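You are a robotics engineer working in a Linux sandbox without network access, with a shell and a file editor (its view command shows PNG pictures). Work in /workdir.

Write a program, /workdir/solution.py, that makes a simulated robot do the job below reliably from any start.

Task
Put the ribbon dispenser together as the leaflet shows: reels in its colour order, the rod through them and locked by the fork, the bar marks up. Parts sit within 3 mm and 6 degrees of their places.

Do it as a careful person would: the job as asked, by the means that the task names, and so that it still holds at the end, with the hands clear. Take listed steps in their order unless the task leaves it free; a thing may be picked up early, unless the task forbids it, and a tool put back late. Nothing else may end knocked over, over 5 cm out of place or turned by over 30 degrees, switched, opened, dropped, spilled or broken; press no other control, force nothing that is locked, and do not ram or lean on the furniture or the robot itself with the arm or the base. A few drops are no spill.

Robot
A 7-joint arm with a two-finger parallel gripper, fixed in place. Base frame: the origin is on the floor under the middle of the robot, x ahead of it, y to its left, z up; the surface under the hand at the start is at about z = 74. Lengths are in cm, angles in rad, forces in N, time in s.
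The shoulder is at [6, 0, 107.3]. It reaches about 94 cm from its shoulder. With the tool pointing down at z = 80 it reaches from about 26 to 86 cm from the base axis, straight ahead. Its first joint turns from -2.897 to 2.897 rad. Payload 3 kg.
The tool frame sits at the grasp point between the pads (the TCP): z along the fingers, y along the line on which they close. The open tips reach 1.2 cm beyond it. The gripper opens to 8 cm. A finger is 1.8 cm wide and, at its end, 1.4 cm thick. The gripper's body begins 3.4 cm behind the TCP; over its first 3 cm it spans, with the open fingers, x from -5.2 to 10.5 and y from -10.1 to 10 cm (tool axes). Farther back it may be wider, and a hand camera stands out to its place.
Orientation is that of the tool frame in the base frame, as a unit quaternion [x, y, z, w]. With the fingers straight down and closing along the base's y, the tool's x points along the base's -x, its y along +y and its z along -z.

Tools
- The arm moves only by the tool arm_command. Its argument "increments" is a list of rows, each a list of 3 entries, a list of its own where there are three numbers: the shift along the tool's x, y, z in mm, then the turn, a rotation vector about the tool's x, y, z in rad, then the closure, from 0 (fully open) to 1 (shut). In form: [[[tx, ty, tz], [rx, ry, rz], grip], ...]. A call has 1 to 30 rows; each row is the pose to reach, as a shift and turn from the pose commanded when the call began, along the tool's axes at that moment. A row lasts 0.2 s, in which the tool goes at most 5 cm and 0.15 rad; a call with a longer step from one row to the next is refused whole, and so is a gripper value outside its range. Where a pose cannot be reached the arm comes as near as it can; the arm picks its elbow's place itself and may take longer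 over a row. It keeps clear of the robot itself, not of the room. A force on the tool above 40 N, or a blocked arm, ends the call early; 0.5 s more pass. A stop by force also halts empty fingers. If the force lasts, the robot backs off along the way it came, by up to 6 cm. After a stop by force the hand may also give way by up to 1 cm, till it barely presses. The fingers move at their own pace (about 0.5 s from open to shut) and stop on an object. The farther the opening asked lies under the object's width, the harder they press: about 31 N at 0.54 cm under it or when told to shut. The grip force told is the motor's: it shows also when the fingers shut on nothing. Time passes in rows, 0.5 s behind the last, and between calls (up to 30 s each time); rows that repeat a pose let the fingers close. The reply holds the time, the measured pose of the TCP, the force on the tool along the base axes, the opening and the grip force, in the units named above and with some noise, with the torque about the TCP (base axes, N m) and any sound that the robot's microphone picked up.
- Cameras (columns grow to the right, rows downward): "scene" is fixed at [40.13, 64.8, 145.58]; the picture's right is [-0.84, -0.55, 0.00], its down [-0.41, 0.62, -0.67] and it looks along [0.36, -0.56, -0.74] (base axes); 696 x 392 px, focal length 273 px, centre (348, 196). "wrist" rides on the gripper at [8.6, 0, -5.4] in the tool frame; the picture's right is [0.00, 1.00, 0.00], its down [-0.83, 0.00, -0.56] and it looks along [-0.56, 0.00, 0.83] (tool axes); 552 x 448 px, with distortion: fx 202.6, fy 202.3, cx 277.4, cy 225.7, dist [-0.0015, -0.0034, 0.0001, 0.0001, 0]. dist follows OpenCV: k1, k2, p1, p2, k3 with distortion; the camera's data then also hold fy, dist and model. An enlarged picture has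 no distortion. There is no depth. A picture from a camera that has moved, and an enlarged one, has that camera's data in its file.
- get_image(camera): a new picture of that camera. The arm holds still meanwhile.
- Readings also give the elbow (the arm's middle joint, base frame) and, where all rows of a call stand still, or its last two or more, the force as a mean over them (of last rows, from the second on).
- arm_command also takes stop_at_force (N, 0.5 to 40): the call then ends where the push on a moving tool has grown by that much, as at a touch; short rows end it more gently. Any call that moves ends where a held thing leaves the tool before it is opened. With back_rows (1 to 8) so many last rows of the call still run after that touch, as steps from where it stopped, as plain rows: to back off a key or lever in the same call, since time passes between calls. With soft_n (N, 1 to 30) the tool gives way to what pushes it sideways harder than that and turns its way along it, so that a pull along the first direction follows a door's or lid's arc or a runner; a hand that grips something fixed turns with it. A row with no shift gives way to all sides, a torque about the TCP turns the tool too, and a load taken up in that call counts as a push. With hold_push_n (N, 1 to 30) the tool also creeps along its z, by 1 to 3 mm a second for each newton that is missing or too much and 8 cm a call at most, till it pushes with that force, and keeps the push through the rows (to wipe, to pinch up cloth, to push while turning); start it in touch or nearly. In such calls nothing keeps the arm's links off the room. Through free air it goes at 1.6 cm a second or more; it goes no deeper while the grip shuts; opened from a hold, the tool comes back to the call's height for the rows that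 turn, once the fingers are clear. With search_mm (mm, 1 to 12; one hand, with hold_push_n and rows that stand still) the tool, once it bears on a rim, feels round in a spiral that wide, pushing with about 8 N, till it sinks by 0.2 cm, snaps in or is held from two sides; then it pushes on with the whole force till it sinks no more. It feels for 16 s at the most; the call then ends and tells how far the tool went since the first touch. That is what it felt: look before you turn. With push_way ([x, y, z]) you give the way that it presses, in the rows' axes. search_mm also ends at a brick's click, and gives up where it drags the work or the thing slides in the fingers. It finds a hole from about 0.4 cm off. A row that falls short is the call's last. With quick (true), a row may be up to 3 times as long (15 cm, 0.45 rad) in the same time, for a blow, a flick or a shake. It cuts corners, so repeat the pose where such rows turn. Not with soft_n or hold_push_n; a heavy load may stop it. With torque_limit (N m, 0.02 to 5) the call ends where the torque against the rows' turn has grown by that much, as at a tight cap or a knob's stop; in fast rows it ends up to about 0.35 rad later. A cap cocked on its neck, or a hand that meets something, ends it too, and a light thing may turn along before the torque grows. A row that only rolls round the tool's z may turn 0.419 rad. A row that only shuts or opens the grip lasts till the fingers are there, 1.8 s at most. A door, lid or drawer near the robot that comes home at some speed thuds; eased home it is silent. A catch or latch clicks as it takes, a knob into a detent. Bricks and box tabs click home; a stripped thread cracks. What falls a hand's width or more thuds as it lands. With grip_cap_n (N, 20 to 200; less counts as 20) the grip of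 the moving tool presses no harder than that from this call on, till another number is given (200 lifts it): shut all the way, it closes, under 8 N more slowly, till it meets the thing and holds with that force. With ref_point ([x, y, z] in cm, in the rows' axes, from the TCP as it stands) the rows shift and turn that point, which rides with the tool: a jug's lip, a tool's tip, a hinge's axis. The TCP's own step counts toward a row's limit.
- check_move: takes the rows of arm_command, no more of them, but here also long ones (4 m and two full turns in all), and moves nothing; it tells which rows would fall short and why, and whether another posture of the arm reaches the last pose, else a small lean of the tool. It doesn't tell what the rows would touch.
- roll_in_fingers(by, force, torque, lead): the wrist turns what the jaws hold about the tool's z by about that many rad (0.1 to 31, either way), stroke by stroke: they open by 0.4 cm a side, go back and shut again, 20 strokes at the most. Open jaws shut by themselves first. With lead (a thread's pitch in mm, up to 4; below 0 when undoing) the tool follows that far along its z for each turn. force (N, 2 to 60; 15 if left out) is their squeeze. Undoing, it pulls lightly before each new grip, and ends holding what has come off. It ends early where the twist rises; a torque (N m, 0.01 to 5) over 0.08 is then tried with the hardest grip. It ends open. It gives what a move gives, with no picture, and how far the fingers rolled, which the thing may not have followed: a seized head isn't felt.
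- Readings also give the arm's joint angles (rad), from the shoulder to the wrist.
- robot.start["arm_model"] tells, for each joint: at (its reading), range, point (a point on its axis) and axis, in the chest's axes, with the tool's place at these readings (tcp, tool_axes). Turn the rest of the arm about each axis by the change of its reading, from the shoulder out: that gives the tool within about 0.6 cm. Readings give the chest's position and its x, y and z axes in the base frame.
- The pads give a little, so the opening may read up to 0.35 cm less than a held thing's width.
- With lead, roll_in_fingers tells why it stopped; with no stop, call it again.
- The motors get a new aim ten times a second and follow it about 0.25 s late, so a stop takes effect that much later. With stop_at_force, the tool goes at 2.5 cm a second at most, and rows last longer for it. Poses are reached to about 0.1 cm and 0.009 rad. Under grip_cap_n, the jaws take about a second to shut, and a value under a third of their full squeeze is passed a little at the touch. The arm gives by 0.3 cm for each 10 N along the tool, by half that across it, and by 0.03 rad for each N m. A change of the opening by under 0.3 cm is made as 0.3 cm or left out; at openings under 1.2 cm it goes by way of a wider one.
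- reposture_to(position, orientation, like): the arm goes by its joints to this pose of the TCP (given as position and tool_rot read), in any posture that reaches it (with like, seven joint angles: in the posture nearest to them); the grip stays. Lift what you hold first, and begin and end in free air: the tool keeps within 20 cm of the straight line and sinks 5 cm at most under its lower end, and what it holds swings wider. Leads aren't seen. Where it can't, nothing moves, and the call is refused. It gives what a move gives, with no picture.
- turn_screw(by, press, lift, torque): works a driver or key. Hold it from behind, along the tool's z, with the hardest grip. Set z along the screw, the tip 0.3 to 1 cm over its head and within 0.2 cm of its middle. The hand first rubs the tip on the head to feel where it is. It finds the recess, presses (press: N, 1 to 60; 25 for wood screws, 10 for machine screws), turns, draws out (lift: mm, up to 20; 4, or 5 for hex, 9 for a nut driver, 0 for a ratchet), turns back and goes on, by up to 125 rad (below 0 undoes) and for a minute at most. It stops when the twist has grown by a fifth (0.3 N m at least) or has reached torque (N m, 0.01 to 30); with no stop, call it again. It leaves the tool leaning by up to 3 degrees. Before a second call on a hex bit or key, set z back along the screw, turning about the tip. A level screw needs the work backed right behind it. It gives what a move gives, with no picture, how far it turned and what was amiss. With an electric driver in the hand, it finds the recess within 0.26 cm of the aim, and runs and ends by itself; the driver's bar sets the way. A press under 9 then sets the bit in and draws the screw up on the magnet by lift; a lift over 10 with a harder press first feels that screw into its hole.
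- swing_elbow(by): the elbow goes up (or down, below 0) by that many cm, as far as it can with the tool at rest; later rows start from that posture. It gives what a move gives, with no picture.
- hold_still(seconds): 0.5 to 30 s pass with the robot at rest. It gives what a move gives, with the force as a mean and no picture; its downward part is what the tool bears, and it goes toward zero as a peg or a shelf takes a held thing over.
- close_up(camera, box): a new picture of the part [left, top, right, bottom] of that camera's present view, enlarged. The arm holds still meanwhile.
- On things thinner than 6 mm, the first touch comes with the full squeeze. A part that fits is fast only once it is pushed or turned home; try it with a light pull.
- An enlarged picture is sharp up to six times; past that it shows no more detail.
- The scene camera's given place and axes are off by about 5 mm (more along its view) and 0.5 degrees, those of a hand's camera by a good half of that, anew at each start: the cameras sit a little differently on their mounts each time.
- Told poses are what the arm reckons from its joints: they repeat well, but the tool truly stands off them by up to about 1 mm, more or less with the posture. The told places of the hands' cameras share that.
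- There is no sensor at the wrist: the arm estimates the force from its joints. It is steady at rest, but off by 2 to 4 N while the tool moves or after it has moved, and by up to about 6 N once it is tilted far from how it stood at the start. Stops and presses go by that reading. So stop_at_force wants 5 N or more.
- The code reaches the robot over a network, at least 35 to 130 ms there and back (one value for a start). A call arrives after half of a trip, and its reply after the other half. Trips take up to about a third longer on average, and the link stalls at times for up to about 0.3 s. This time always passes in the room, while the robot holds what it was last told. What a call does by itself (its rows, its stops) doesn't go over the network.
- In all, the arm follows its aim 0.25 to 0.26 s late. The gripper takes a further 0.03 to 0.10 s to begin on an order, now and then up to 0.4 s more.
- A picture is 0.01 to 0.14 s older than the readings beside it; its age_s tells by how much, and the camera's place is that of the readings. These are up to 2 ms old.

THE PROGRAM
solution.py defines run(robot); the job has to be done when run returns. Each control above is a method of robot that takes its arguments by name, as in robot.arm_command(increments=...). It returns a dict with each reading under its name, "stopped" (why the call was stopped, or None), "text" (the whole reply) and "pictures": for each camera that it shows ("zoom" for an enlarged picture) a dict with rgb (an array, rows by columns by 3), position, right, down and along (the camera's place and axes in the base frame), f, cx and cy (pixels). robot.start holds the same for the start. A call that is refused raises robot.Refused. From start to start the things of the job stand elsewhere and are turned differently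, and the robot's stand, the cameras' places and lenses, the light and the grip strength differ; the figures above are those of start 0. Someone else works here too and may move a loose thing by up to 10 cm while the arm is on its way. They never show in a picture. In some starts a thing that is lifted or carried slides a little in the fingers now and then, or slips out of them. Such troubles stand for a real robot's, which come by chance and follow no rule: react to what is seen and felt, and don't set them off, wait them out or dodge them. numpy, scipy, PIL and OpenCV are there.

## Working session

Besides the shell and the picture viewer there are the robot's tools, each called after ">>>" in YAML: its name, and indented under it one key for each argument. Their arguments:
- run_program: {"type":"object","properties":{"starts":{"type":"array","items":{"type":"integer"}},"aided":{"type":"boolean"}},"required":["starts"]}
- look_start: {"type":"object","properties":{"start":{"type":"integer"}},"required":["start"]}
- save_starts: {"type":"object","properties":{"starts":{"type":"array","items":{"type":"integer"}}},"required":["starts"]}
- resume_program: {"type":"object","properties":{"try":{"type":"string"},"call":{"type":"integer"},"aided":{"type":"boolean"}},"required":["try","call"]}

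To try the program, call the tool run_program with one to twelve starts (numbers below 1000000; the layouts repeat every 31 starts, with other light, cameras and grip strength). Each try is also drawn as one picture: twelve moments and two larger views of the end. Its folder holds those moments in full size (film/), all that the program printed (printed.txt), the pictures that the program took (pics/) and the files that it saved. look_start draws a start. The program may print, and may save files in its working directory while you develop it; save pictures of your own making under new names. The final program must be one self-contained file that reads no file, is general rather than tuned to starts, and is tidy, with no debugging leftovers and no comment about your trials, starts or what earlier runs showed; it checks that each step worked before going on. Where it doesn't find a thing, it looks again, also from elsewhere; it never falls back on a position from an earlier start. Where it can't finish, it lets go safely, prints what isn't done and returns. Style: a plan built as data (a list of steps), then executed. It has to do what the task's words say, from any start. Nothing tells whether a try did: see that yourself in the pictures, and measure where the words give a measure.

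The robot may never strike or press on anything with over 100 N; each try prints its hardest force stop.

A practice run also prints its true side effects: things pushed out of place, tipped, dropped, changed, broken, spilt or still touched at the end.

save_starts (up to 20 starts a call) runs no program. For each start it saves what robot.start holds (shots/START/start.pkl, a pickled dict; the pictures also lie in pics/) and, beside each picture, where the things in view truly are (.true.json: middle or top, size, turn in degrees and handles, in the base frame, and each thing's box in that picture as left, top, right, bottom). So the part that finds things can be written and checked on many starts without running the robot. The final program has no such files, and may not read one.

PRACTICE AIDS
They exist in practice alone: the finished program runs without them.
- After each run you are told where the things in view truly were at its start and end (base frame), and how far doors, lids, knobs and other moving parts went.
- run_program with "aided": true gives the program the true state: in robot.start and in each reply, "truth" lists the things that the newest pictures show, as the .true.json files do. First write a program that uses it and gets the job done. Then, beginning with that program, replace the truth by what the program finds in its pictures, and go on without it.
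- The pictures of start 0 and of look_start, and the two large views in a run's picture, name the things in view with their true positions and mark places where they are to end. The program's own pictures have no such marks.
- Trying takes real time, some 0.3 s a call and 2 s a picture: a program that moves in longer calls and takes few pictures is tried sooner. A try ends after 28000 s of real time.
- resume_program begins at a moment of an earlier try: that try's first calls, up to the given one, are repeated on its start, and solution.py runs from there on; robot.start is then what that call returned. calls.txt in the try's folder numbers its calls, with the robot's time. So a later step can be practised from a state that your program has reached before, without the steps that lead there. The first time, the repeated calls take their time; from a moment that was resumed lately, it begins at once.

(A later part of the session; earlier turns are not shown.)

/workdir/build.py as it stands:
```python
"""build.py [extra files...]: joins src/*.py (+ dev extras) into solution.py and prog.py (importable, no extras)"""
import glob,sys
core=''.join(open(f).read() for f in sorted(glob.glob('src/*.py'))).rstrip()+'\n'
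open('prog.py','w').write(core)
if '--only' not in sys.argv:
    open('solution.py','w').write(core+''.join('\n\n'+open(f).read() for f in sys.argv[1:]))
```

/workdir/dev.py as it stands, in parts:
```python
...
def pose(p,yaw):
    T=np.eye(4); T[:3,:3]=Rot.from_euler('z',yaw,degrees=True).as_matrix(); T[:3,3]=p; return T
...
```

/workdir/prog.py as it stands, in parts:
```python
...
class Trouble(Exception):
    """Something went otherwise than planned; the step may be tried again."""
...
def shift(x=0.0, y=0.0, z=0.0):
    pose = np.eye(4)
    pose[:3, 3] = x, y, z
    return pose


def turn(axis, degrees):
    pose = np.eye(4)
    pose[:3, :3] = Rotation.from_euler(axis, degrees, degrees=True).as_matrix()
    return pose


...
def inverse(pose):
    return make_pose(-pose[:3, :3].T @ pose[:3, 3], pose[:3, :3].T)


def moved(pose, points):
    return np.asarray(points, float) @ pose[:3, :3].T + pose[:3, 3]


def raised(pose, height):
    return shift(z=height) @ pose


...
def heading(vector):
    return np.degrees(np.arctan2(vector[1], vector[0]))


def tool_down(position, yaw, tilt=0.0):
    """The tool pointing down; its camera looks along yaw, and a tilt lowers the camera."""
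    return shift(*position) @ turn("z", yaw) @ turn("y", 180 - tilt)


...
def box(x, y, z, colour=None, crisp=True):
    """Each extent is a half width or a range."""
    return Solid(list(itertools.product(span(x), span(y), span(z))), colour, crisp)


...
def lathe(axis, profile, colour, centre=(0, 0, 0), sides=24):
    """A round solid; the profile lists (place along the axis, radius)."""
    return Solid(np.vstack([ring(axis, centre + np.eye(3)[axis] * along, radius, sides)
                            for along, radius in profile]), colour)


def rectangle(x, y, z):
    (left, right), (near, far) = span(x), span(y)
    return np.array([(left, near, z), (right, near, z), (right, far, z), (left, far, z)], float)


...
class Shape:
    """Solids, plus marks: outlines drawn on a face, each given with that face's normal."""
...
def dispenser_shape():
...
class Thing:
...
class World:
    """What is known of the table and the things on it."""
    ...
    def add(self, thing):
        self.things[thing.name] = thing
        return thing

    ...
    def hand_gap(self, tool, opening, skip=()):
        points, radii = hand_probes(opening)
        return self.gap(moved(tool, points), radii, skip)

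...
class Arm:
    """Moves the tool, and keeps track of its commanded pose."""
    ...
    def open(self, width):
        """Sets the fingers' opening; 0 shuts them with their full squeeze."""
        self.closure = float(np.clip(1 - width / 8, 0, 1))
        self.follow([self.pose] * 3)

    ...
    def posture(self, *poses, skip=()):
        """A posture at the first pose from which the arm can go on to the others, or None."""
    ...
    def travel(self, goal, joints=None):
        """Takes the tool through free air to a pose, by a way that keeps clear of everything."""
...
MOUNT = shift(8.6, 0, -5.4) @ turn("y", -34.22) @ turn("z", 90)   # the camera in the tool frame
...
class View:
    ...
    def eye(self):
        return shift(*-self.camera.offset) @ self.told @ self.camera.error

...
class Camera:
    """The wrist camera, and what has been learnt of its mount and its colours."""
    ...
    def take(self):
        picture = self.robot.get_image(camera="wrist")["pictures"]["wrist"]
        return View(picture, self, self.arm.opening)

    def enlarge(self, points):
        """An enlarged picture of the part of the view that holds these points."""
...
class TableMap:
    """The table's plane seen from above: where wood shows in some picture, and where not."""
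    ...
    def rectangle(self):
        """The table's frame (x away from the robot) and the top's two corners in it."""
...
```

View /tmp/a.png

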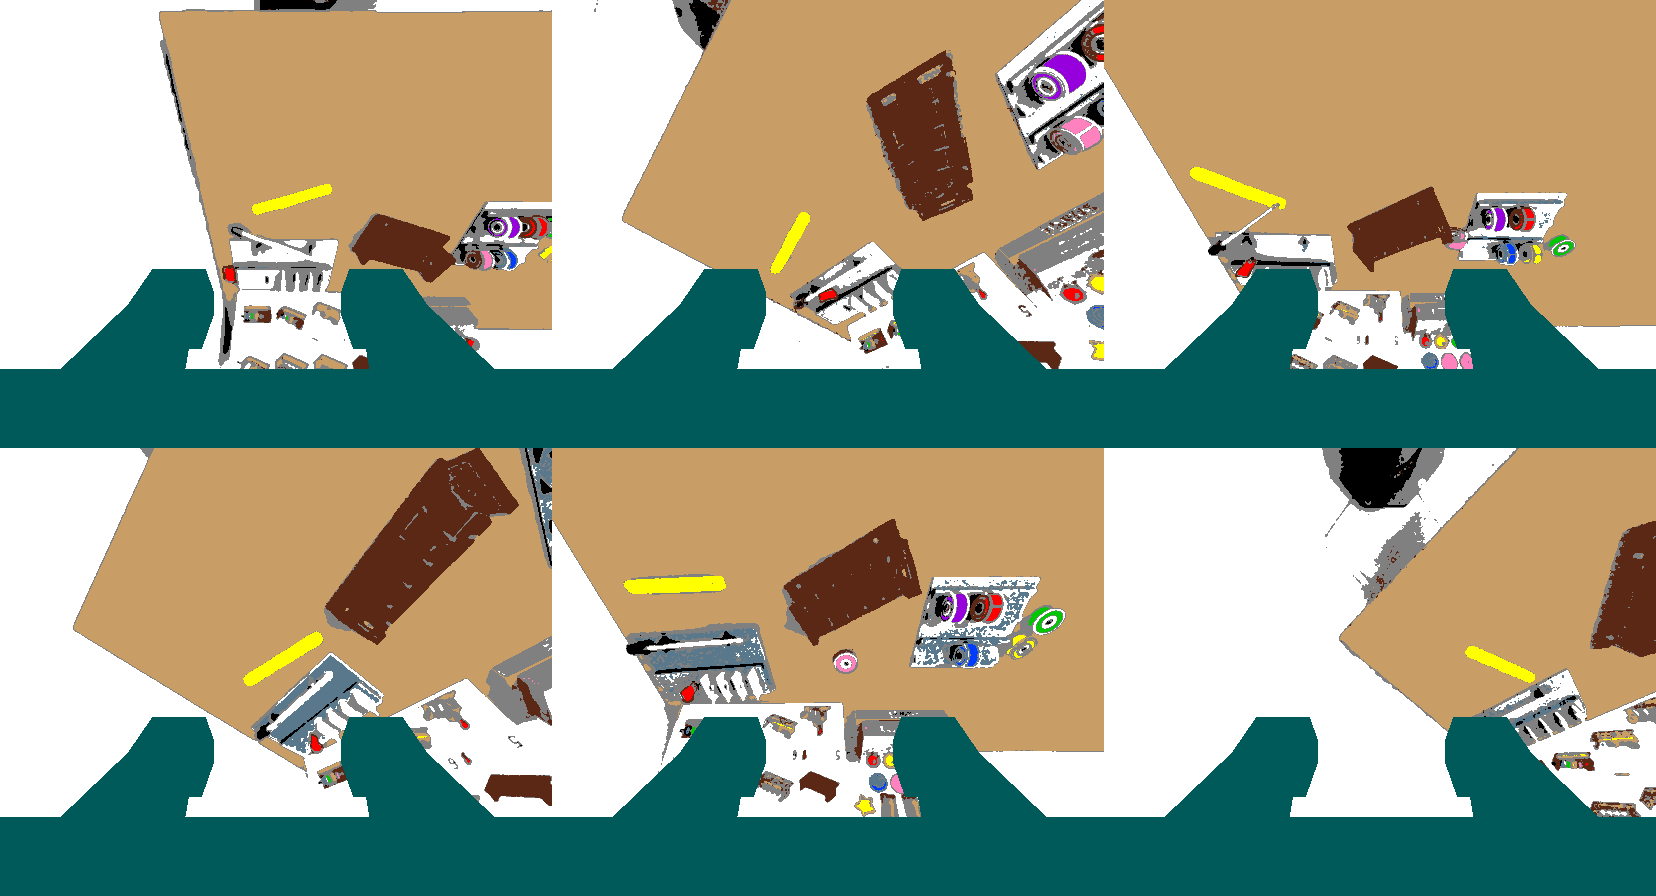

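```bash
cd /workdir && cat > src/70_look.py <<'E'
# ---------------------------------------------------------------------------------- looking

class Lookout:
    """Takes the camera where it is needed, and keeps the world up to date with what it sees."""

    def __init__(self, world, arm, camera):
        self.world, self.arm, self.camera = world, arm, camera
        self.overviews = [camera.first]

    def stand_off(self, target, distance, yaw, aim=20.0, tilt=0.0):
        """Puts the camera at a distance from a point, looking along about this yaw.

        The point then lies aim degrees from the tool's axis."""
        def stray(choice):
            return abs(choice[0]) + 1.5 * choice[1] + 2 * choice[2] + 6 * choice[3]

        choices = itertools.product(range(-160, 181, 20), (0, 15), (0, 15, 30), (0, 6, 12))
        for veer, slant, lean, back in sorted(choices, key=stray):
            sight = turn("y", -min(aim + slant, 45))[:3, 2] * (distance + back)
            tool = tool_down(target, yaw + veer, tilt + lean) @ shift(*(-sight - MOUNT[:3, 3]))
            if self.world.hand_gap(tool, self.arm.opening) > 1.5:
                joints = self.arm.posture(tool)
                if joints is not None:
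                    return self.arm.travel(tool, joints)
        raise Trouble("there is no place to look from")

    def map_table(self):
        """Sets the table and the walls at its right end and its back from the overviews."""
        world = self.world
        self.map = TableMap(self.overviews, world.table_top)
        frame, (front, right), (back, left) = self.map.rectangle()
        frame = raised(frame, world.table_top)
        world.add(Thing("table", Shape([box((front, back), (right, left), (-4, 0))]), frame))
        walls = [box((-60, back), (right - 30, right - 0.7), (-74, 150)),
                 box((back, back + 30), (right, left + 60), (-74, 150))]
        world.add(Thing("walls", Shape(walls), frame, berth=0.5))
        world.hub = moved(frame, (45, max(0, right + 45), 0))

    def on_table(self, points, margin):
        table = self.world["table"]
        local = moved(inverse(table.pose), points)[..., :2]
        return np.all((local > table.shape.low[:2] + margin)
                      & (local < table.shape.high[:2] - margin), axis=-1)

    def overview(self, distance=38.0, turned=0.0):
        """Looks over as much of the table as the arm can reach, piece by piece."""
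        self.map_table()
        targets = [moved(turn("z", bearing), (62, 0, self.world.table_top))
                   for bearing in np.arange(-180, 180, 24) + turned]
        while True:
            targets.sort(key=lambda point: (not self.on_table(point, 8),
                                            np.linalg.norm(point - self.arm.pose[:3, 3])))
            if not self.on_table(targets[0], 8):
                return
            target = targets.pop(0)
            self.stand_off(target, distance, heading(target), aim=25)
            self.overviews.append(self.camera.take())
            self.map_table()


E
cat > collect.py <<'E'
import pickle
def run(robot):
    world=World(); arm=Arm(robot,world); cam=Camera(robot,arm); look=Lookout(world,arm,cam)
    world.add(Thing("column",Shape([lathe(2,[(0,13),(120,13)],None,(6,0,0),12)]),np.eye(4)))
    truth={}; log=[]
    def eat(r):
        T=r.get('truth') or []
        for t in (T['things'] if isinstance(T,dict) else T): truth[(t['name'],tuple(t['centre']))]=t
    eat(robot.start)
    gi,cu=robot.get_image,robot.close_up
    tag=['over']
    class Rb:
        def get_image(s,**k):
            r=gi(**k); eat(r); log.append((tag[0],r['pictures']['wrist'],arm.opening,arm.pose,arm.measured,arm.joints)); return r
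        def close_up(s,**k):
            r=cu(**k); log.append((tag[0]+'_zoom',r['pictures']['zoom'],arm.opening,arm.pose,arm.measured,arm.joints)); return r
    cam.robot=Rb()
    try:
        look.overview()
        find=lambda n:[t for t in truth.values() if n in t['name']]
        F=world['table'].pose; ty=heading(F[:3,0])
        world.add(Thing('back',Shape([box((82,110),(-60,100),(0,25))]),F))
        d=find('dispenser')[0]; D=shift(*d['centre'][:2],74)@turn('z',d['yaw'])@shift(.7,1.1,0)
        dis=world.add(Thing('dispenser',dispenser_shape(),D))
        tag[0]='disp'
        for y in (-90,0,90,180):
            look.stand_off(dis.centre,21,heading(dis.centre)+y,aim=25); cam.take(); cam.enlarge(moved(D,dis.shape.corners))
        tag[0]='leaflet'
        lf=find('leaflet')
        if lf:
            c=np.array(lf[0]['centre']); look.stand_off(c,42,ty,aim=35,tilt=20); cam.take(); cam.enlarge(c+np.array([moved(turn('z',ty),p) for p in[(-6,-20,-13),(0,-10,0)]]))
        reels=sorted(find('ribbon re')+find('purple'),key=lambda t:-t['tilt'])
        for t in find('fork')+find('rod')+find('divider')[:1]+find('bar')+reels[:3]:
            tag[0]=t['name']; c=np.array(t['centre'])
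            for y in (-45,45):
                look.stand_off(c,24 if t['size'][0]>10 else 17,heading(c)+y); cam.take()
    except Trouble as e: print('TROUBLE',e)
    print(len(log),'pictures', arm.reply['time_s']); print([t['name'] for t in truth.values()])
    pickle.dump(dict(start=dict(robot.start),log=log,truth=list(truth.values())),open('data.pkl','wb'))
E
python3 build.py collect.py
```

```text
(no output)
```

>>> run_program:
  starts: [0]
  aided: true

```text
start 0: the program ran to its end; ended at 66 s after 50 calls; force stops 0; side effects: none; picture: runs/010_start0/film.png
truly, at the start (base frame, cm): ribbon dispenser middle [63.9, 14.9, 77.2], turned -108.0 degrees; ribbon reel middle [57.2, 39.5, 77.2], turned -90.0 degrees; ribbon reel middle [66.8, 33.7, 77.2], turned -90.0 degrees; ribbon reel middle [66.7, 54.7, 75.1], turned -42.0 degrees; ribbon reel middle [57.2, 45.3, 77.2], turned -90.0 degrees; ribbon reel middle [66.8, 39.5, 77.2], turned -90.0 degrees; reel divider middle [75.7, -3.0, 76.8], turned -90.0 degrees; reel divider middle [75.7, -6.5, 76.8], turned -90.0 degrees; reel divider middle [75.7, -10.0, 76.8], turned -90.0 degrees; reel divider middle [75.7, -13.5, 76.8], turned -90.0 degrees; reel rod middle [64.2, -15.4, 75.1], turned -116.0 degrees; locking fork middle [74.8, -28.3, 74.6], turned -2.0 degrees; measuring bar middle [51.9, -12.2, 74.7], turned -72.0 degrees
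truly, at the end (base frame, cm): ribbon dispenser middle [63.9, 14.9, 77.2], turned -108.0 degrees; ribbon reel middle [57.2, 39.5, 77.2], turned -90.0 degrees; ribbon reel middle [66.8, 33.7, 77.2], turned -90.0 degrees; ribbon reel middle [66.7, 54.7, 75.1], turned -42.0 degrees; ribbon reel middle [57.2, 45.3, 77.2], turned -90.0 degrees; ribbon reel middle [66.8, 39.5, 77.2], turned -90.0 degrees; reel divider middle [75.7, -10.0, 76.8], turned -90.0 degrees; reel divider middle [75.7, -13.5, 76.8], turned -90.0 degrees; reel rod middle [64.2, -15.4, 75.1], turned -116.0 degrees; locking fork middle [74.8, -28.3, 74.6], turned -2.0 degrees; measuring bar middle [51.9, -12.2, 74.7], turned -72.0 degrees; reel tray middle [62.0, 39.5, 74.8], turned -90.0 degrees; purple ribbon reel middle [57.2, 33.7, 77.2], turned -90.0 degrees; sample bouquet middle [92.5, 30.5, 85.1], turned -90.0 degrees
27 pictures 66.2
['ribbon dispenser', 'ribbon reel', 'ribbon reel', 'ribbon reel', 'ribbon reel', 'ribbon reel', 'reel divider', 'reel divider', 'reel divider', 'reel divider', 'reel rod', 'locking fork', 'measuring bar', 'parts board', 'dispenser leaflet', 'purple ribbon reel', 'reel tray', 'sample bouquet']
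```

>>> run_program:
  starts: [1,3,4,6,7,10,11,12,13,14,19]
  aided: true

```text
start 1: the program ran to its end; ended at 65 s after 47 calls; force stops 0; side effects: none; picture: runs/011_start1/film.png
truly, at the start (base frame, cm): ribbon dispenser middle [58.9, 15.9, 77.2], turned -87.0 degrees; ribbon reel middle [62.2, 39.5, 77.2], turned -90.0 degrees; ribbon reel middle [71.8, 33.7, 77.2], turned -90.0 degrees; ribbon reel middle [71.1, 53.5, 75.1], turned -89.0 degrees; ribbon reel middle [58.7, 54.5, 75.1], turned -77.0 degrees; ribbon reel middle [71.8, 39.5, 77.2], turned -90.0 degrees; reel divider middle [80.4, -4.9, 76.8], turned -89.0 degrees; reel divider middle [80.4, -8.4, 76.8], turned -89.0 degrees; reel divider middle [80.5, -11.9, 76.8], turned -89.0 degrees; reel divider middle [80.5, -15.4, 76.8], turned -89.0 degrees; reel rod middle [69.8, -16.4, 76.8], turned -89.0 degrees; locking fork middle [74.6, -24.7, 75.2], turned 92.0 degrees; measuring bar middle [56.3, -9.7, 74.7], turned 153.0 degrees; purple ribbon reel middle [62.2, 33.7, 77.2], turned -90.0 degrees
truly, at the end (base frame, cm): ribbon dispenser middle [58.9, 15.9, 77.2], turned -87.0 degrees; ribbon reel middle [62.2, 39.5, 77.2], turned -90.0 degrees; ribbon reel middle [71.8, 33.7, 77.2], turned -90.0 degrees; ribbon reel middle [71.1, 53.5, 75.1], turned -89.0 degrees; ribbon reel middle [58.7, 54.5, 75.1], turned -77.0 degrees; ribbon reel middle [71.8, 39.5, 77.2], turned -90.0 degrees; reel rod middle [69.8, -16.4, 76.8], turned -89.0 degrees; locking fork middle [74.6, -24.7, 75.2], turned 92.0 degrees; measuring bar middle [56.3, -9.7, 74.7], turned 153.0 degrees; purple ribbon reel middle [62.2, 33.7, 77.2], turned -90.0 degrees; reel tray middle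 [67.0, 39.5, 74.8], turned -90.0 degrees; sample bouquet middle [97.5, 30.5, 85.1], turned -90.0 degrees
25 pictures 65.1
['ribbon dispenser', 'ribbon reel', 'ribbon reel', 'ribbon reel', 'ribbon reel', 'ribbon reel', 'reel divider', 'reel divider', 'reel divider', 'reel divider', 'reel rod', 'locking fork', 'measuring bar', 'purple ribbon reel', 'reel tray', 'parts board', 'dispenser leaflet', 'sample bouquet']

start 3: the program ran to its end; ended at 65 s after 52 calls; force stops 0; side effects: none; picture: runs/011_start3/film.png
truly, at the start (base frame, cm): ribbon dispenser middle [62.3, 14.5, 77.2], turned 50.0 degrees; ribbon reel middle [57.2, 39.5, 77.2], turned -90.0 degrees; ribbon reel middle [66.8, 33.7, 77.2], turned -90.0 degrees; ribbon reel middle [66.8, 45.3, 77.2], turned -90.0 degrees; ribbon reel middle [68.7, 54.5, 75.1], turned 96.0 degrees; ribbon reel middle [66.8, 39.5, 77.2], turned -90.0 degrees; reel divider middle [76.8, -3.4, 76.8], turned -92.0 degrees; reel divider middle [76.7, -6.9, 76.8], turned -92.0 degrees; reel divider middle [76.6, -10.4, 76.8], turned -92.0 degrees; reel divider middle [76.5, -13.9, 76.8], turned -92.0 degrees; reel rod middle [67.2, -28.2, 74.9], turned 165.0 degrees; locking fork middle [70.5, -12.6, 75.2], turned 76.0 degrees; measuring bar middle [50.3, -10.2, 74.7], turned -17.0 degrees; parts board middle [72.3, -13.8, 75.6], turned -92.0 degrees
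truly, at the end (base frame, cm): ribbon dispenser middle [62.3, 14.5, 77.2], turned 50.0 degrees; ribbon reel middle [57.2, 39.5, 77.2], turned -90.0 degrees; ribbon reel middle [66.8, 33.7, 77.2], turned -90.0 degrees; ribbon reel middle [66.8, 45.3, 77.2], turned -90.0 degrees; ribbon reel middle [68.7, 54.5, 75.1], turned 96.0 degrees; ribbon reel middle [66.8, 39.5, 77.2], turned -90.0 degrees; reel divider middle [76.6, -10.4, 76.8], turned -92.0 degrees; reel divider middle [76.5, -13.9, 76.8], turned -92.0 degrees; reel rod middle [67.2, -28.2, 74.9], turned 165.0 degrees; locking fork middle [70.5, -12.6, 75.2], turned 76.0 degrees; measuring bar middle [50.3, -10.2, 74.7], turned -17.0 degrees; reel tray middle [62.0, 39.5, 74.8], turned -90.0 degrees; purple ribbon reel middle [57.2, 33.7, 77.2], turned -90.0 degrees; sample bouquet middle [92.5, 30.5, 85.1], turned -90.0 degrees
27 pictures 65.0
['ribbon dispenser', 'ribbon reel', 'ribbon reel', 'ribbon reel', 'ribbon reel', 'ribbon reel', 'reel divider', 'reel divider', 'reel divider', 'reel divider', 'reel rod', 'locking fork', 'measuring bar', 'parts board', 'dispenser leaflet', 'purple ribbon reel', 'reel tray', 'sample bouquet']

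start 4: the program ran to its end; ended at 76 s after 52 calls; force stops 0; side effects: none; picture: runs/011_start4/film.png
truly, at the start (base frame, cm): ribbon dispenser middle [35.4, 47.4, 77.2], turned -151.0 degrees; ribbon reel middle [23.1, 64.8, 77.2], turned -45.0 degrees; ribbon reel middle [34.0, 67.5, 77.2], turned -45.0 degrees; ribbon reel middle [19.7, 80.4, 75.1], turned -148.0 degrees; ribbon reel middle [14.9, 73.0, 75.4], turned 135.0 degrees; ribbon reel middle [29.9, 71.6, 77.2], turned -45.0 degrees; reel divider middle [66.4, 47.8, 76.8], turned -47.0 degrees; reel divider middle [68.8, 45.2, 76.8], turned -47.0 degrees; reel divider middle [71.2, 42.7, 76.8], turned -47.0 degrees; reel divider middle [73.6, 40.1, 76.8], turned -47.0 degrees; reel rod middle [66.2, 32.2, 76.8], turned -47.0 degrees; locking fork middle [72.3, 31.3, 75.2], turned 121.0 degrees; measuring bar middle [55.9, 23.4, 74.7], turned -29.0 degrees; purple ribbon reel middle [27.2, 60.7, 77.2], turned -45.0 degrees
truly, at the end (base frame, cm): ribbon dispenser middle [35.4, 47.4, 77.2], turned -151.0 degrees; ribbon reel middle [23.1, 64.8, 77.2], turned -45.0 degrees; ribbon reel middle [34.0, 67.5, 77.2], turned -45.0 degrees; ribbon reel middle [19.7, 80.4, 75.1], turned -148.0 degrees; ribbon reel middle [14.9, 73.0, 75.4], turned 135.0 degrees; ribbon reel middle [29.9, 71.6, 77.2], turned -45.0 degrees; reel divider middle [66.4, 47.8, 76.8], turned -47.0 degrees; reel divider middle [68.8, 45.2, 76.8], turned -47.0 degrees; reel divider middle [71.2, 42.7, 76.8], turned -47.0 degrees; reel divider middle [73.6, 40.1, 76.8], turned -47.0 degrees; reel rod middle [66.2, 32.2, 76.8], turned -47.0 degrees; locking fork middle [72.3, 31.3, 75.2], turned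 121.0 degrees; measuring bar middle [55.9, 23.4, 74.7], turned -29.0 degrees; purple ribbon reel middle [27.2, 60.7, 77.2], turned -45.0 degrees; reel tray middle [26.5, 68.2, 74.8], turned -45.0 degrees; sample bouquet middle [54.4, 83.4, 85.1], turned -45.0 degrees
26 pictures 75.4
['ribbon dispenser', 'ribbon reel', 'ribbon reel', 'ribbon reel', 'ribbon reel', 'ribbon reel', 'reel divider', 'reel divider', 'reel divider', 'reel divider', 'reel rod', 'locking fork', 'measuring bar', 'purple ribbon reel', 'parts board', 'reel tray', 'dispenser leaflet', 'sample bouquet']

start 6: the program ran to its end; ended at 73 s after 51 calls; force stops 0; side effects: none; picture: runs/011_start6/film.png
truly, at the start (base frame, cm): ribbon dispenser middle [62.2, 5.0, 77.2], turned 136.0 degrees; ribbon reel middle [55.5, 33.5, 77.2], turned -124.0 degrees; ribbon reel middle [60.2, 23.4, 77.2], turned -124.0 degrees; ribbon reel middle [69.3, 38.4, 75.4], turned 56.0 degrees; ribbon reel middle [61.3, 43.8, 75.4], turned 56.0 degrees; ribbon reel middle [64.0, 28.8, 77.3], turned 44.0 degrees; reel divider middle [76.9, -13.7, 76.8], turned -92.0 degrees; reel divider middle [76.8, -17.2, 76.8], turned -92.0 degrees; reel divider middle [76.6, -20.7, 76.8], turned -92.0 degrees; reel divider middle [76.5, -24.2, 76.8], turned -92.0 degrees; reel rod middle [65.8, -24.5, 76.8], turned -92.0 degrees; locking fork middle [70.3, -36.0, 75.2], turned 111.0 degrees; measuring bar middle [52.4, -23.5, 74.7], turned -169.0 degrees
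truly, at the end (base frame, cm): ribbon dispenser middle [62.2, 5.0, 77.2], turned 136.0 degrees; ribbon reel middle [55.5, 33.5, 77.2], turned -124.0 degrees; ribbon reel middle [60.2, 23.4, 77.2], turned -124.0 degrees; ribbon reel middle [69.3, 38.4, 75.4], turned 56.0 degrees; ribbon reel middle [61.3, 43.8, 75.4], turned 56.0 degrees; ribbon reel middle [64.0, 28.8, 77.3], turned 44.0 degrees; reel divider middle [76.6, -20.7, 76.8], turned -92.0 degrees; reel divider middle [76.5, -24.2, 76.8], turned -92.0 degrees; reel rod middle [65.8, -24.5, 76.8], turned -92.0 degrees; locking fork middle [70.3, -36.0, 75.2], turned 111.0 degrees; reel tray middle [59.5, 30.9, 74.8], turned -124.0 degrees; purple ribbon reel middle [52.3, 28.7, 77.2], turned -124.0 degrees; sample bouquet middle [92.5, 20.5, 85.1], turned -90.0 degrees
27 pictures 73.0
['ribbon dispenser', 'ribbon reel', 'ribbon reel', 'ribbon reel', 'ribbon reel', 'ribbon reel', 'reel divider', 'reel divider', 'reel divider', 'reel divider', 'reel rod', 'locking fork', 'measuring bar', 'parts board', 'dispenser leaflet', 'purple ribbon reel', 'reel tray', 'sample bouquet']

start 7: the program ran to its end; ended at 67 s after 50 calls; force stops 0; side effects: none; picture: runs/011_start7/film.png
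truly, at the start (base frame, cm): ribbon dispenser middle [60.7, -5.9, 77.2], turned -62.0 degrees; ribbon reel middle [57.2, 19.5, 77.2], turned -90.0 degrees; ribbon reel middle [62.7, 6.7, 76.6], turned 7.0 degrees; ribbon reel middle [66.8, 25.3, 77.2], turned -90.0 degrees; ribbon reel middle [66.0, 33.6, 75.1], turned 14.0 degrees; ribbon reel middle [66.8, 19.5, 77.2], turned -90.0 degrees; reel divider middle [76.0, -25.0, 76.8], turned -92.0 degrees; reel divider middle [75.9, -28.5, 76.8], turned -92.0 degrees; reel divider middle [75.8, -32.0, 76.8], turned -92.0 degrees; reel divider middle [75.7, -35.5, 76.8], turned -92.0 degrees; reel rod middle [60.7, -40.5, 75.8], turned -56.0 degrees; locking fork middle [70.9, -42.5, 77.2], turned 169.0 degrees; measuring bar middle [51.6, -38.1, 74.7], turned -115.0 degrees; purple ribbon reel middle [57.2, 13.7, 77.2], turned -90.0 degrees
truly, at the end (base frame, cm): ribbon dispenser middle [60.7, -5.9, 77.2], turned -62.0 degrees; ribbon reel middle [57.2, 19.5, 77.2], turned -90.0 degrees; ribbon reel middle [62.7, 6.7, 76.6], turned 7.0 degrees; ribbon reel middle [66.8, 25.3, 77.2], turned -90.0 degrees; ribbon reel middle [66.0, 33.6, 75.1], turned 14.0 degrees; ribbon reel middle [66.8, 19.5, 77.2], turned -90.0 degrees; reel divider middle [76.0, -25.0, 76.8], turned -92.0 degrees; reel divider middle [75.9, -28.5, 76.8], turned -92.0 degrees; reel divider middle [75.8, -32.0, 76.8], turned -92.0 degrees; reel divider middle [75.7, -35.5, 76.8], turned -92.0 degrees; reel rod middle [60.7, -40.5, 75.8], turned -56.0 degrees; locking fork middle [70.9, -42.5, 77.2], turned 169.0 degrees; measuring bar middle [51.6, -38.1, 74.7], turned -115.0 degrees; purple ribbon reel middle [57.2, 13.7, 77.2], turned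 -90.0 degrees; reel tray middle [62.0, 19.5, 74.8], turned -90.0 degrees; sample bouquet middle [92.5, 10.5, 85.1], turned -90.0 degrees
26 pictures 66.9
['ribbon dispenser', 'ribbon reel', 'ribbon reel', 'ribbon reel', 'ribbon reel', 'ribbon reel', 'reel divider', 'reel divider', 'reel divider', 'reel divider', 'reel rod', 'locking fork', 'measuring bar', 'purple ribbon reel', 'parts board', 'reel tray', 'dispenser leaflet', 'sample bouquet']

start 10: the program ran to its end; ended at 59 s after 48 calls; force stops 0; side effects: none; picture: runs/011_start10/film.png
truly, at the start (base frame, cm): ribbon dispenser middle [40.0, 45.4, 77.2], turned 147.0 degrees; ribbon reel middle [23.1, 64.8, 77.2], turned -45.0 degrees; ribbon reel middle [34.0, 67.5, 77.2], turned -45.0 degrees; ribbon reel middle [19.1, 82.0, 75.1], turned -27.0 degrees; ribbon reel middle [19.0, 68.9, 77.2], turned -45.0 degrees; ribbon reel middle [29.9, 71.6, 77.2], turned -45.0 degrees; reel divider middle [64.1, 45.5, 76.8], turned -38.0 degrees; reel divider middle [66.8, 43.3, 76.8], turned -38.0 degrees; reel divider middle [69.6, 41.2, 76.8], turned -38.0 degrees; reel divider middle [72.3, 39.0, 76.8], turned -38.0 degrees; reel rod middle [66.3, 30.1, 76.8], turned -38.0 degrees; locking fork middle [75.8, 36.2, 77.4], turned -38.0 degrees; measuring bar middle [55.5, 28.1, 74.7], turned -54.0 degrees; parts board middle [69.7, 35.7, 75.6], turned -38.0 degrees
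truly, at the end (base frame, cm): ribbon dispenser middle [40.0, 45.4, 77.2], turned 147.0 degrees; ribbon reel middle [23.1, 64.8, 77.2], turned -45.0 degrees; ribbon reel middle [34.0, 67.5, 77.2], turned -45.0 degrees; ribbon reel middle [19.1, 82.0, 75.1], turned -27.0 degrees; ribbon reel middle [19.0, 68.9, 77.2], turned -45.0 degrees; ribbon reel middle [29.9, 71.6, 77.2], turned -45.0 degrees; reel divider middle [64.1, 45.5, 76.8], turned -38.0 degrees; reel divider middle [66.8, 43.3, 76.8], turned -38.0 degrees; reel divider middle [69.6, 41.2, 76.8], turned -38.0 degrees; reel divider middle [72.3, 39.0, 76.8], turned -38.0 degrees; reel rod middle [66.3, 30.1, 76.8], turned -38.0 degrees; locking fork middle [75.8, 36.2, 77.4], turned -38.0 degrees; measuring bar middle [55.5, 28.1, 74.7], turned -54.0 degrees; purple ribbon reel middle [27.2, 60.7, 77.2], turned -45.0 degrees; reel tray middle [26.5, 68.2, 74.8], turned -45.0 degrees; sample bouquet middle [54.4, 83.4, 85.1], turned -45.0 degrees
25 pictures 59.2
['ribbon dispenser', 'ribbon reel', 'ribbon reel', 'ribbon reel', 'ribbon reel', 'ribbon reel', 'reel divider', 'reel divider', 'reel divider', 'reel divider', 'reel rod', 'locking fork', 'measuring bar', 'parts board', 'purple ribbon reel', 'reel tray', 'dispenser leaflet', 'sample bouquet']

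start 11: the program ran to its end; ended at 72 s after 51 calls; force stops 0; side effects: none; picture: runs/011_start11/film.png
truly, at the start (base frame, cm): ribbon dispenser middle [46.6, 49.5, 77.2], turned 73.0 degrees; ribbon reel middle [20.9, 67.4, 77.2], turned -72.0 degrees; ribbon reel middle [31.8, 64.9, 77.2], turned -72.0 degrees; ribbon reel middle [28.3, 75.9, 77.2], turned -72.0 degrees; ribbon reel middle [19.1, 73.0, 77.2], turned -72.0 degrees; ribbon reel middle [30.0, 70.4, 77.2], turned -72.0 degrees; reel divider middle [66.3, 47.9, 76.8], turned -45.0 degrees; reel divider middle [68.7, 45.4, 76.8], turned -45.0 degrees; reel divider middle [71.2, 42.9, 76.8], turned -45.0 degrees; reel divider middle [73.7, 40.4, 76.8], turned -45.0 degrees; reel rod middle [79.1, 25.8, 74.9], turned -134.0 degrees; locking fork middle [71.8, 34.0, 75.2], turned 147.0 degrees; measuring bar middle [60.0, 19.5, 74.7], turned -141.0 degrees; purple ribbon reel middle [22.7, 61.9, 77.2], turned -72.0 degrees
truly, at the end (base frame, cm): ribbon dispenser middle [46.6, 49.5, 77.2], turned 73.0 degrees; ribbon reel middle [20.9, 67.4, 77.2], turned -72.0 degrees; ribbon reel middle [31.8, 64.9, 77.2], turned -72.0 degrees; ribbon reel middle [28.3, 75.9, 77.2], turned -72.0 degrees; ribbon reel middle [19.1, 73.0, 77.2], turned -72.0 degrees; ribbon reel middle [30.0, 70.4, 77.2], turned -72.0 degrees; reel divider middle [66.3, 47.9, 76.8], turned -45.0 degrees; reel divider middle [68.7, 45.4, 76.8], turned -45.0 degrees; reel divider middle [71.2, 42.9, 76.8], turned -45.0 degrees; reel divider middle [73.7, 40.4, 76.8], turned -45.0 degrees; reel rod middle [79.1, 25.8, 74.9], turned -134.0 degrees; locking fork middle [71.8, 34.0, 75.2], turned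 147.0 degrees; measuring bar middle [60.0, 19.5, 74.7], turned -141.0 degrees; reel tray middle [25.5, 68.9, 74.8], turned -72.0 degrees; purple ribbon reel middle [22.7, 61.9, 77.2], turned -72.0 degrees; sample bouquet middle [54.4, 83.4, 85.1], turned -45.0 degrees
25 pictures 71.4
['ribbon dispenser', 'ribbon reel', 'ribbon reel', 'ribbon reel', 'ribbon reel', 'ribbon reel', 'reel divider', 'reel divider', 'reel divider', 'reel divider', 'reel rod', 'locking fork', 'measuring bar', 'purple ribbon reel', 'reel tray', 'parts board', 'dispenser leaflet', 'sample bouquet']

start 12: the program ran to its end; ended at 65 s after 50 calls; force stops 0; side effects: none; picture: runs/011_start12/film.png
truly, at the start (base frame, cm): ribbon dispenser middle [54.0, 5.3, 77.2], turned -62.0 degrees; ribbon reel middle [57.2, 29.5, 77.2], turned -90.0 degrees; ribbon reel middle [69.4, 5.3, 75.1], turned 48.0 degrees; ribbon reel middle [65.7, 41.3, 75.4], turned 90.0 degrees; ribbon reel middle [60.1, 43.4, 75.1], turned -121.0 degrees; ribbon reel middle [66.8, 29.5, 77.2], turned -90.0 degrees; reel divider middle [74.2, -14.8, 76.8], turned -85.0 degrees; reel divider middle [74.5, -18.3, 76.8], turned -85.0 degrees; reel divider middle [74.8, -21.8, 76.8], turned -85.0 degrees; reel divider middle [75.1, -25.3, 76.8], turned -85.0 degrees; reel rod middle [64.5, -27.1, 76.8], turned -85.0 degrees; locking fork middle [75.5, -29.8, 77.4], turned -85.0 degrees; measuring bar middle [53.7, -25.7, 74.7], turned 93.0 degrees; purple ribbon reel middle [57.2, 23.7, 77.2], turned -90.0 degrees; reel tray middle [62.0, 29.5, 74.8], turned -90.0 degrees
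truly, at the end (base frame, cm): ribbon dispenser middle [54.0, 5.3, 77.2], turned -62.0 degrees; ribbon reel middle [57.2, 29.5, 77.2], turned -90.0 degrees; ribbon reel middle [69.4, 5.3, 75.1], turned 48.0 degrees; ribbon reel middle [65.7, 41.3, 75.4], turned 90.0 degrees; ribbon reel middle [60.1, 43.4, 75.1], turned -121.0 degrees; ribbon reel middle [66.8, 29.5, 77.2], turned -90.0 degrees; reel rod middle [64.5, -27.1, 76.8], turned -85.0 degrees; measuring bar middle [53.7, -25.7, 74.7], turned 93.0 degrees; reel tray middle [62.0, 29.5, 74.8], turned -90.0 degrees; purple ribbon reel middle [57.2, 23.7, 77.2], turned -90.0 degrees; sample bouquet middle [92.5, 20.5, 85.1], turned -90.0 degrees
27 pictures 64.4
['ribbon dispenser', 'ribbon reel', 'ribbon reel', 'ribbon reel', 'ribbon reel', 'ribbon reel', 'reel divider', 'reel divider', 'reel divider', 'reel divider', 'reel rod', 'locking fork', 'measuring bar', 'purple ribbon reel', 'reel tray', 'parts board', 'dispenser leaflet', 'sample bouquet']

start 13: the program ran to its end; ended at 71 s after 54 calls; force stops 0; side effects: none; picture: runs/011_start13/film.png
truly, at the start (base frame, cm): ribbon dispenser middle [65.8, -6.4, 77.2], turned -41.0 degrees; ribbon reel middle [57.2, 19.5, 77.2], turned -90.0 degrees; ribbon reel middle [66.8, 13.7, 77.2], turned -90.0 degrees; ribbon reel middle [66.8, 25.3, 77.2], turned -90.0 degrees; ribbon reel middle [57.2, 33.3, 75.1], turned 101.0 degrees; ribbon reel middle [66.8, 19.5, 77.2], turned -90.0 degrees; reel divider middle [76.7, -24.0, 76.8], turned -94.0 degrees; reel divider middle [76.4, -27.5, 76.8], turned -94.0 degrees; reel divider middle [76.2, -31.0, 76.8], turned -94.0 degrees; reel divider middle [76.0, -34.5, 76.8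], turned -94.0 degrees; reel rod middle [65.2, -34.6, 76.8], turned -94.0 degrees; locking fork middle [70.5, -48.2, 74.8], turned 86.0 degrees; measuring bar middle [50.8, -36.9, 74.7], turned -88.0 degrees; purple ribbon reel middle [57.2, 13.7, 77.2], turned -90.0 degrees; reel tray middle [62.0, 19.5, 74.8], turned -90.0 degrees
truly, at the end (base frame, cm): ribbon dispenser middle [65.8, -6.4, 77.2], turned -41.0 degrees; ribbon reel middle [57.2, 19.5, 77.2], turned -90.0 degrees; ribbon reel middle [66.8, 13.7, 77.2], turned -90.0 degrees; ribbon reel middle [66.8, 25.3, 77.2], turned -90.0 degrees; ribbon reel middle [57.2, 33.3, 75.1], turned 101.0 degrees; ribbon reel middle [66.8, 19.5, 77.2], turned -90.0 degrees; reel divider middle [76.7, -24.0, 76.8], turned -94.0 degrees; reel divider middle [76.4, -27.5, 76.8], turned -94.0 degrees; reel divider middle [76.2, -31.0, 76.8], turned -94.0 degrees; reel divider middle [76.0, -34.5, 76.8], turned -94.0 degrees; reel rod middle [65.2, -34.6, 76.8], turned -94.0 degrees; measuring bar middle [50.8, -36.9, 74.7], turned -88.0 degrees; reel tray middle [62.0, 19.5, 74.8], turned -90.0 degrees; purple ribbon reel middle [57.2, 13.7, 77.2], turned -90.0 degrees; sample bouquet middle [92.5, 10.5, 85.1], turned -90.0 degrees
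28 pictures 71.2
['ribbon dispenser', 'ribbon reel', 'ribbon reel', 'ribbon reel', 'ribbon reel', 'ribbon reel', 'reel divider', 'reel divider', 'reel divider', 'reel divider', 'reel rod', 'locking fork', 'measuring bar', 'purple ribbon reel', 'reel tray', 'parts board', 'sample bouquet', 'dispenser leaflet']

start 14: the program ran to its end; ended at 64 s after 49 calls; force stops 0; side effects: none; picture: runs/011_start14/film.png
truly, at the start (base frame, cm): ribbon dispenser middle [44.0, 50.8, 77.2], turned -172.0 degrees; ribbon reel middle [23.1, 64.8, 77.2], turned -45.0 degrees; ribbon reel middle [34.0, 67.5, 77.2], turned -45.0 degrees; ribbon reel middle [25.8, 75.7, 77.2], turned -45.0 degrees; ribbon reel middle [17.7, 79.9, 75.1], turned 18.0 degrees; ribbon reel middle [29.9, 71.6, 77.2], turned -45.0 degrees; reel divider middle [67.7, 47.0, 76.8], turned -50.0 degrees; reel divider middle [69.9, 44.3, 76.8], turned -50.0 degrees; reel divider middle [72.2, 41.6, 76.8], turned -50.0 degrees; reel divider middle [74.4, 39.0, 76.8], turned -50.0 degrees; reel rod middle [66.7, 31.5, 76.8], turned -50.0 degrees; locking fork middle [75.5, 31.2, 76.2], turned -138.0 degrees; measuring bar middle [57.9, 22.1, 74.7], turned -26.0 degrees; parts board middle [71.2, 36.3, 75.6], turned -50.0 degrees; purple ribbon reel middle [27.2, 60.7, 77.2], turned -45.0 degrees
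truly, at the end (base frame, cm): ribbon dispenser middle [44.0, 50.8, 77.2], turned -172.0 degrees; ribbon reel middle [23.1, 64.8, 77.2], turned -45.0 degrees; ribbon reel middle [34.0, 67.5, 77.2], turned -45.0 degrees; ribbon reel middle [25.8, 75.7, 77.2], turned -45.0 degrees; ribbon reel middle [17.7, 79.9, 75.1], turned 18.0 degrees; ribbon reel middle [29.9, 71.6, 77.2], turned -45.0 degrees; reel divider middle [67.7, 47.0, 76.8], turned -50.0 degrees; reel divider middle [69.9, 44.3, 76.8], turned -50.0 degrees; reel divider middle [72.2, 41.6, 76.8], turned -50.0 degrees; reel divider middle [74.4, 39.0, 76.8], turned -50.0 degrees; reel rod middle [66.7, 31.5, 76.8], turned -50.0 degrees; locking fork middle [75.5, 31.2, 76.2], turned -138.0 degrees; measuring bar middle [57.9, 22.1, 74.7], turned -26.0 degrees; purple ribbon reel middle [27.2, 60.7, 77.2], turned -45.0 degrees; reel tray middle [26.5, 68.2, 74.8], turned -45.0 degrees; sample bouquet middle [54.4, 83.4, 85.1], turned -45.0 degrees
25 pictures 64.0
['ribbon dispenser', 'ribbon reel', 'ribbon reel', 'ribbon reel', 'ribbon reel', 'ribbon reel', 'reel divider', 'reel divider', 'reel divider', 'reel divider', 'reel rod', 'locking fork', 'measuring bar', 'parts board', 'purple ribbon reel', 'reel tray', 'dispenser leaflet', 'sample bouquet']

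start 19: the program ran to its end; ended at 71 s after 53 calls; force stops 0; side effects: none; picture: runs/011_start19/film.png
truly, at the start (base frame, cm): ribbon dispenser middle [61.8, 8.2, 77.2], turned -138.0 degrees; ribbon reel middle [57.2, 34.5, 77.2], turned -90.0 degrees; ribbon reel middle [66.8, 28.7, 77.2], turned -90.0 degrees; ribbon reel middle [68.4, 49.2, 75.1], turned 135.0 degrees; ribbon reel middle [52.0, 48.6, 75.1], turned -95.0 degrees; ribbon reel middle [66.8, 34.5, 77.2], turned -90.0 degrees; reel divider middle [76.8, -9.9, 76.8], turned -95.0 degrees; reel divider middle [76.5, -13.4, 76.8], turned -95.0 degrees; reel divider middle [76.2, -16.9, 76.8], turned -95.0 degrees; reel divider middle [75.9, -20.4, 76.8], turned -95.0 degrees; reel rod middle [58.9, -24.9, 75.8], turned -48.0 degrees; locking fork middle [72.2, -22.2, 76.6], turned -41.0 degrees; measuring bar middle [52.4, -21.8, 74.7], turned 53.0 degrees
truly, at the end (base frame, cm): ribbon dispenser middle [61.8, 8.2, 77.2], turned -138.0 degrees; ribbon reel middle [57.2, 34.5, 77.2], turned -90.0 degrees; ribbon reel middle [66.8, 28.7, 77.2], turned -90.0 degrees; ribbon reel middle [68.4, 49.2, 75.1], turned 135.0 degrees; ribbon reel middle [52.0, 48.6, 75.1], turned -95.0 degrees; ribbon reel middle [66.8, 34.5, 77.2], turned -90.0 degrees; reel rod middle [58.9, -24.9, 75.8], turned -48.0 degrees; measuring bar middle [52.4, -21.8, 74.7], turned 53.0 degrees; purple ribbon reel middle [57.2, 28.7, 77.2], turned -90.0 degrees; reel tray middle [62.0, 34.5, 74.8], turned -90.0 degrees; sample bouquet middle [92.5, 25.5, 85.1], turned -90.0 degrees
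27 pictures 71.2
['ribbon dispenser', 'ribbon reel', 'ribbon reel', 'ribbon reel', 'ribbon reel', 'ribbon reel', 'reel divider', 'reel divider', 'reel divider', 'reel divider', 'reel rod', 'locking fork', 'measuring bar', 'parts board', 'dispenser leaflet', 'purple ribbon reel', 'reel tray', 'sample bouquet']
```

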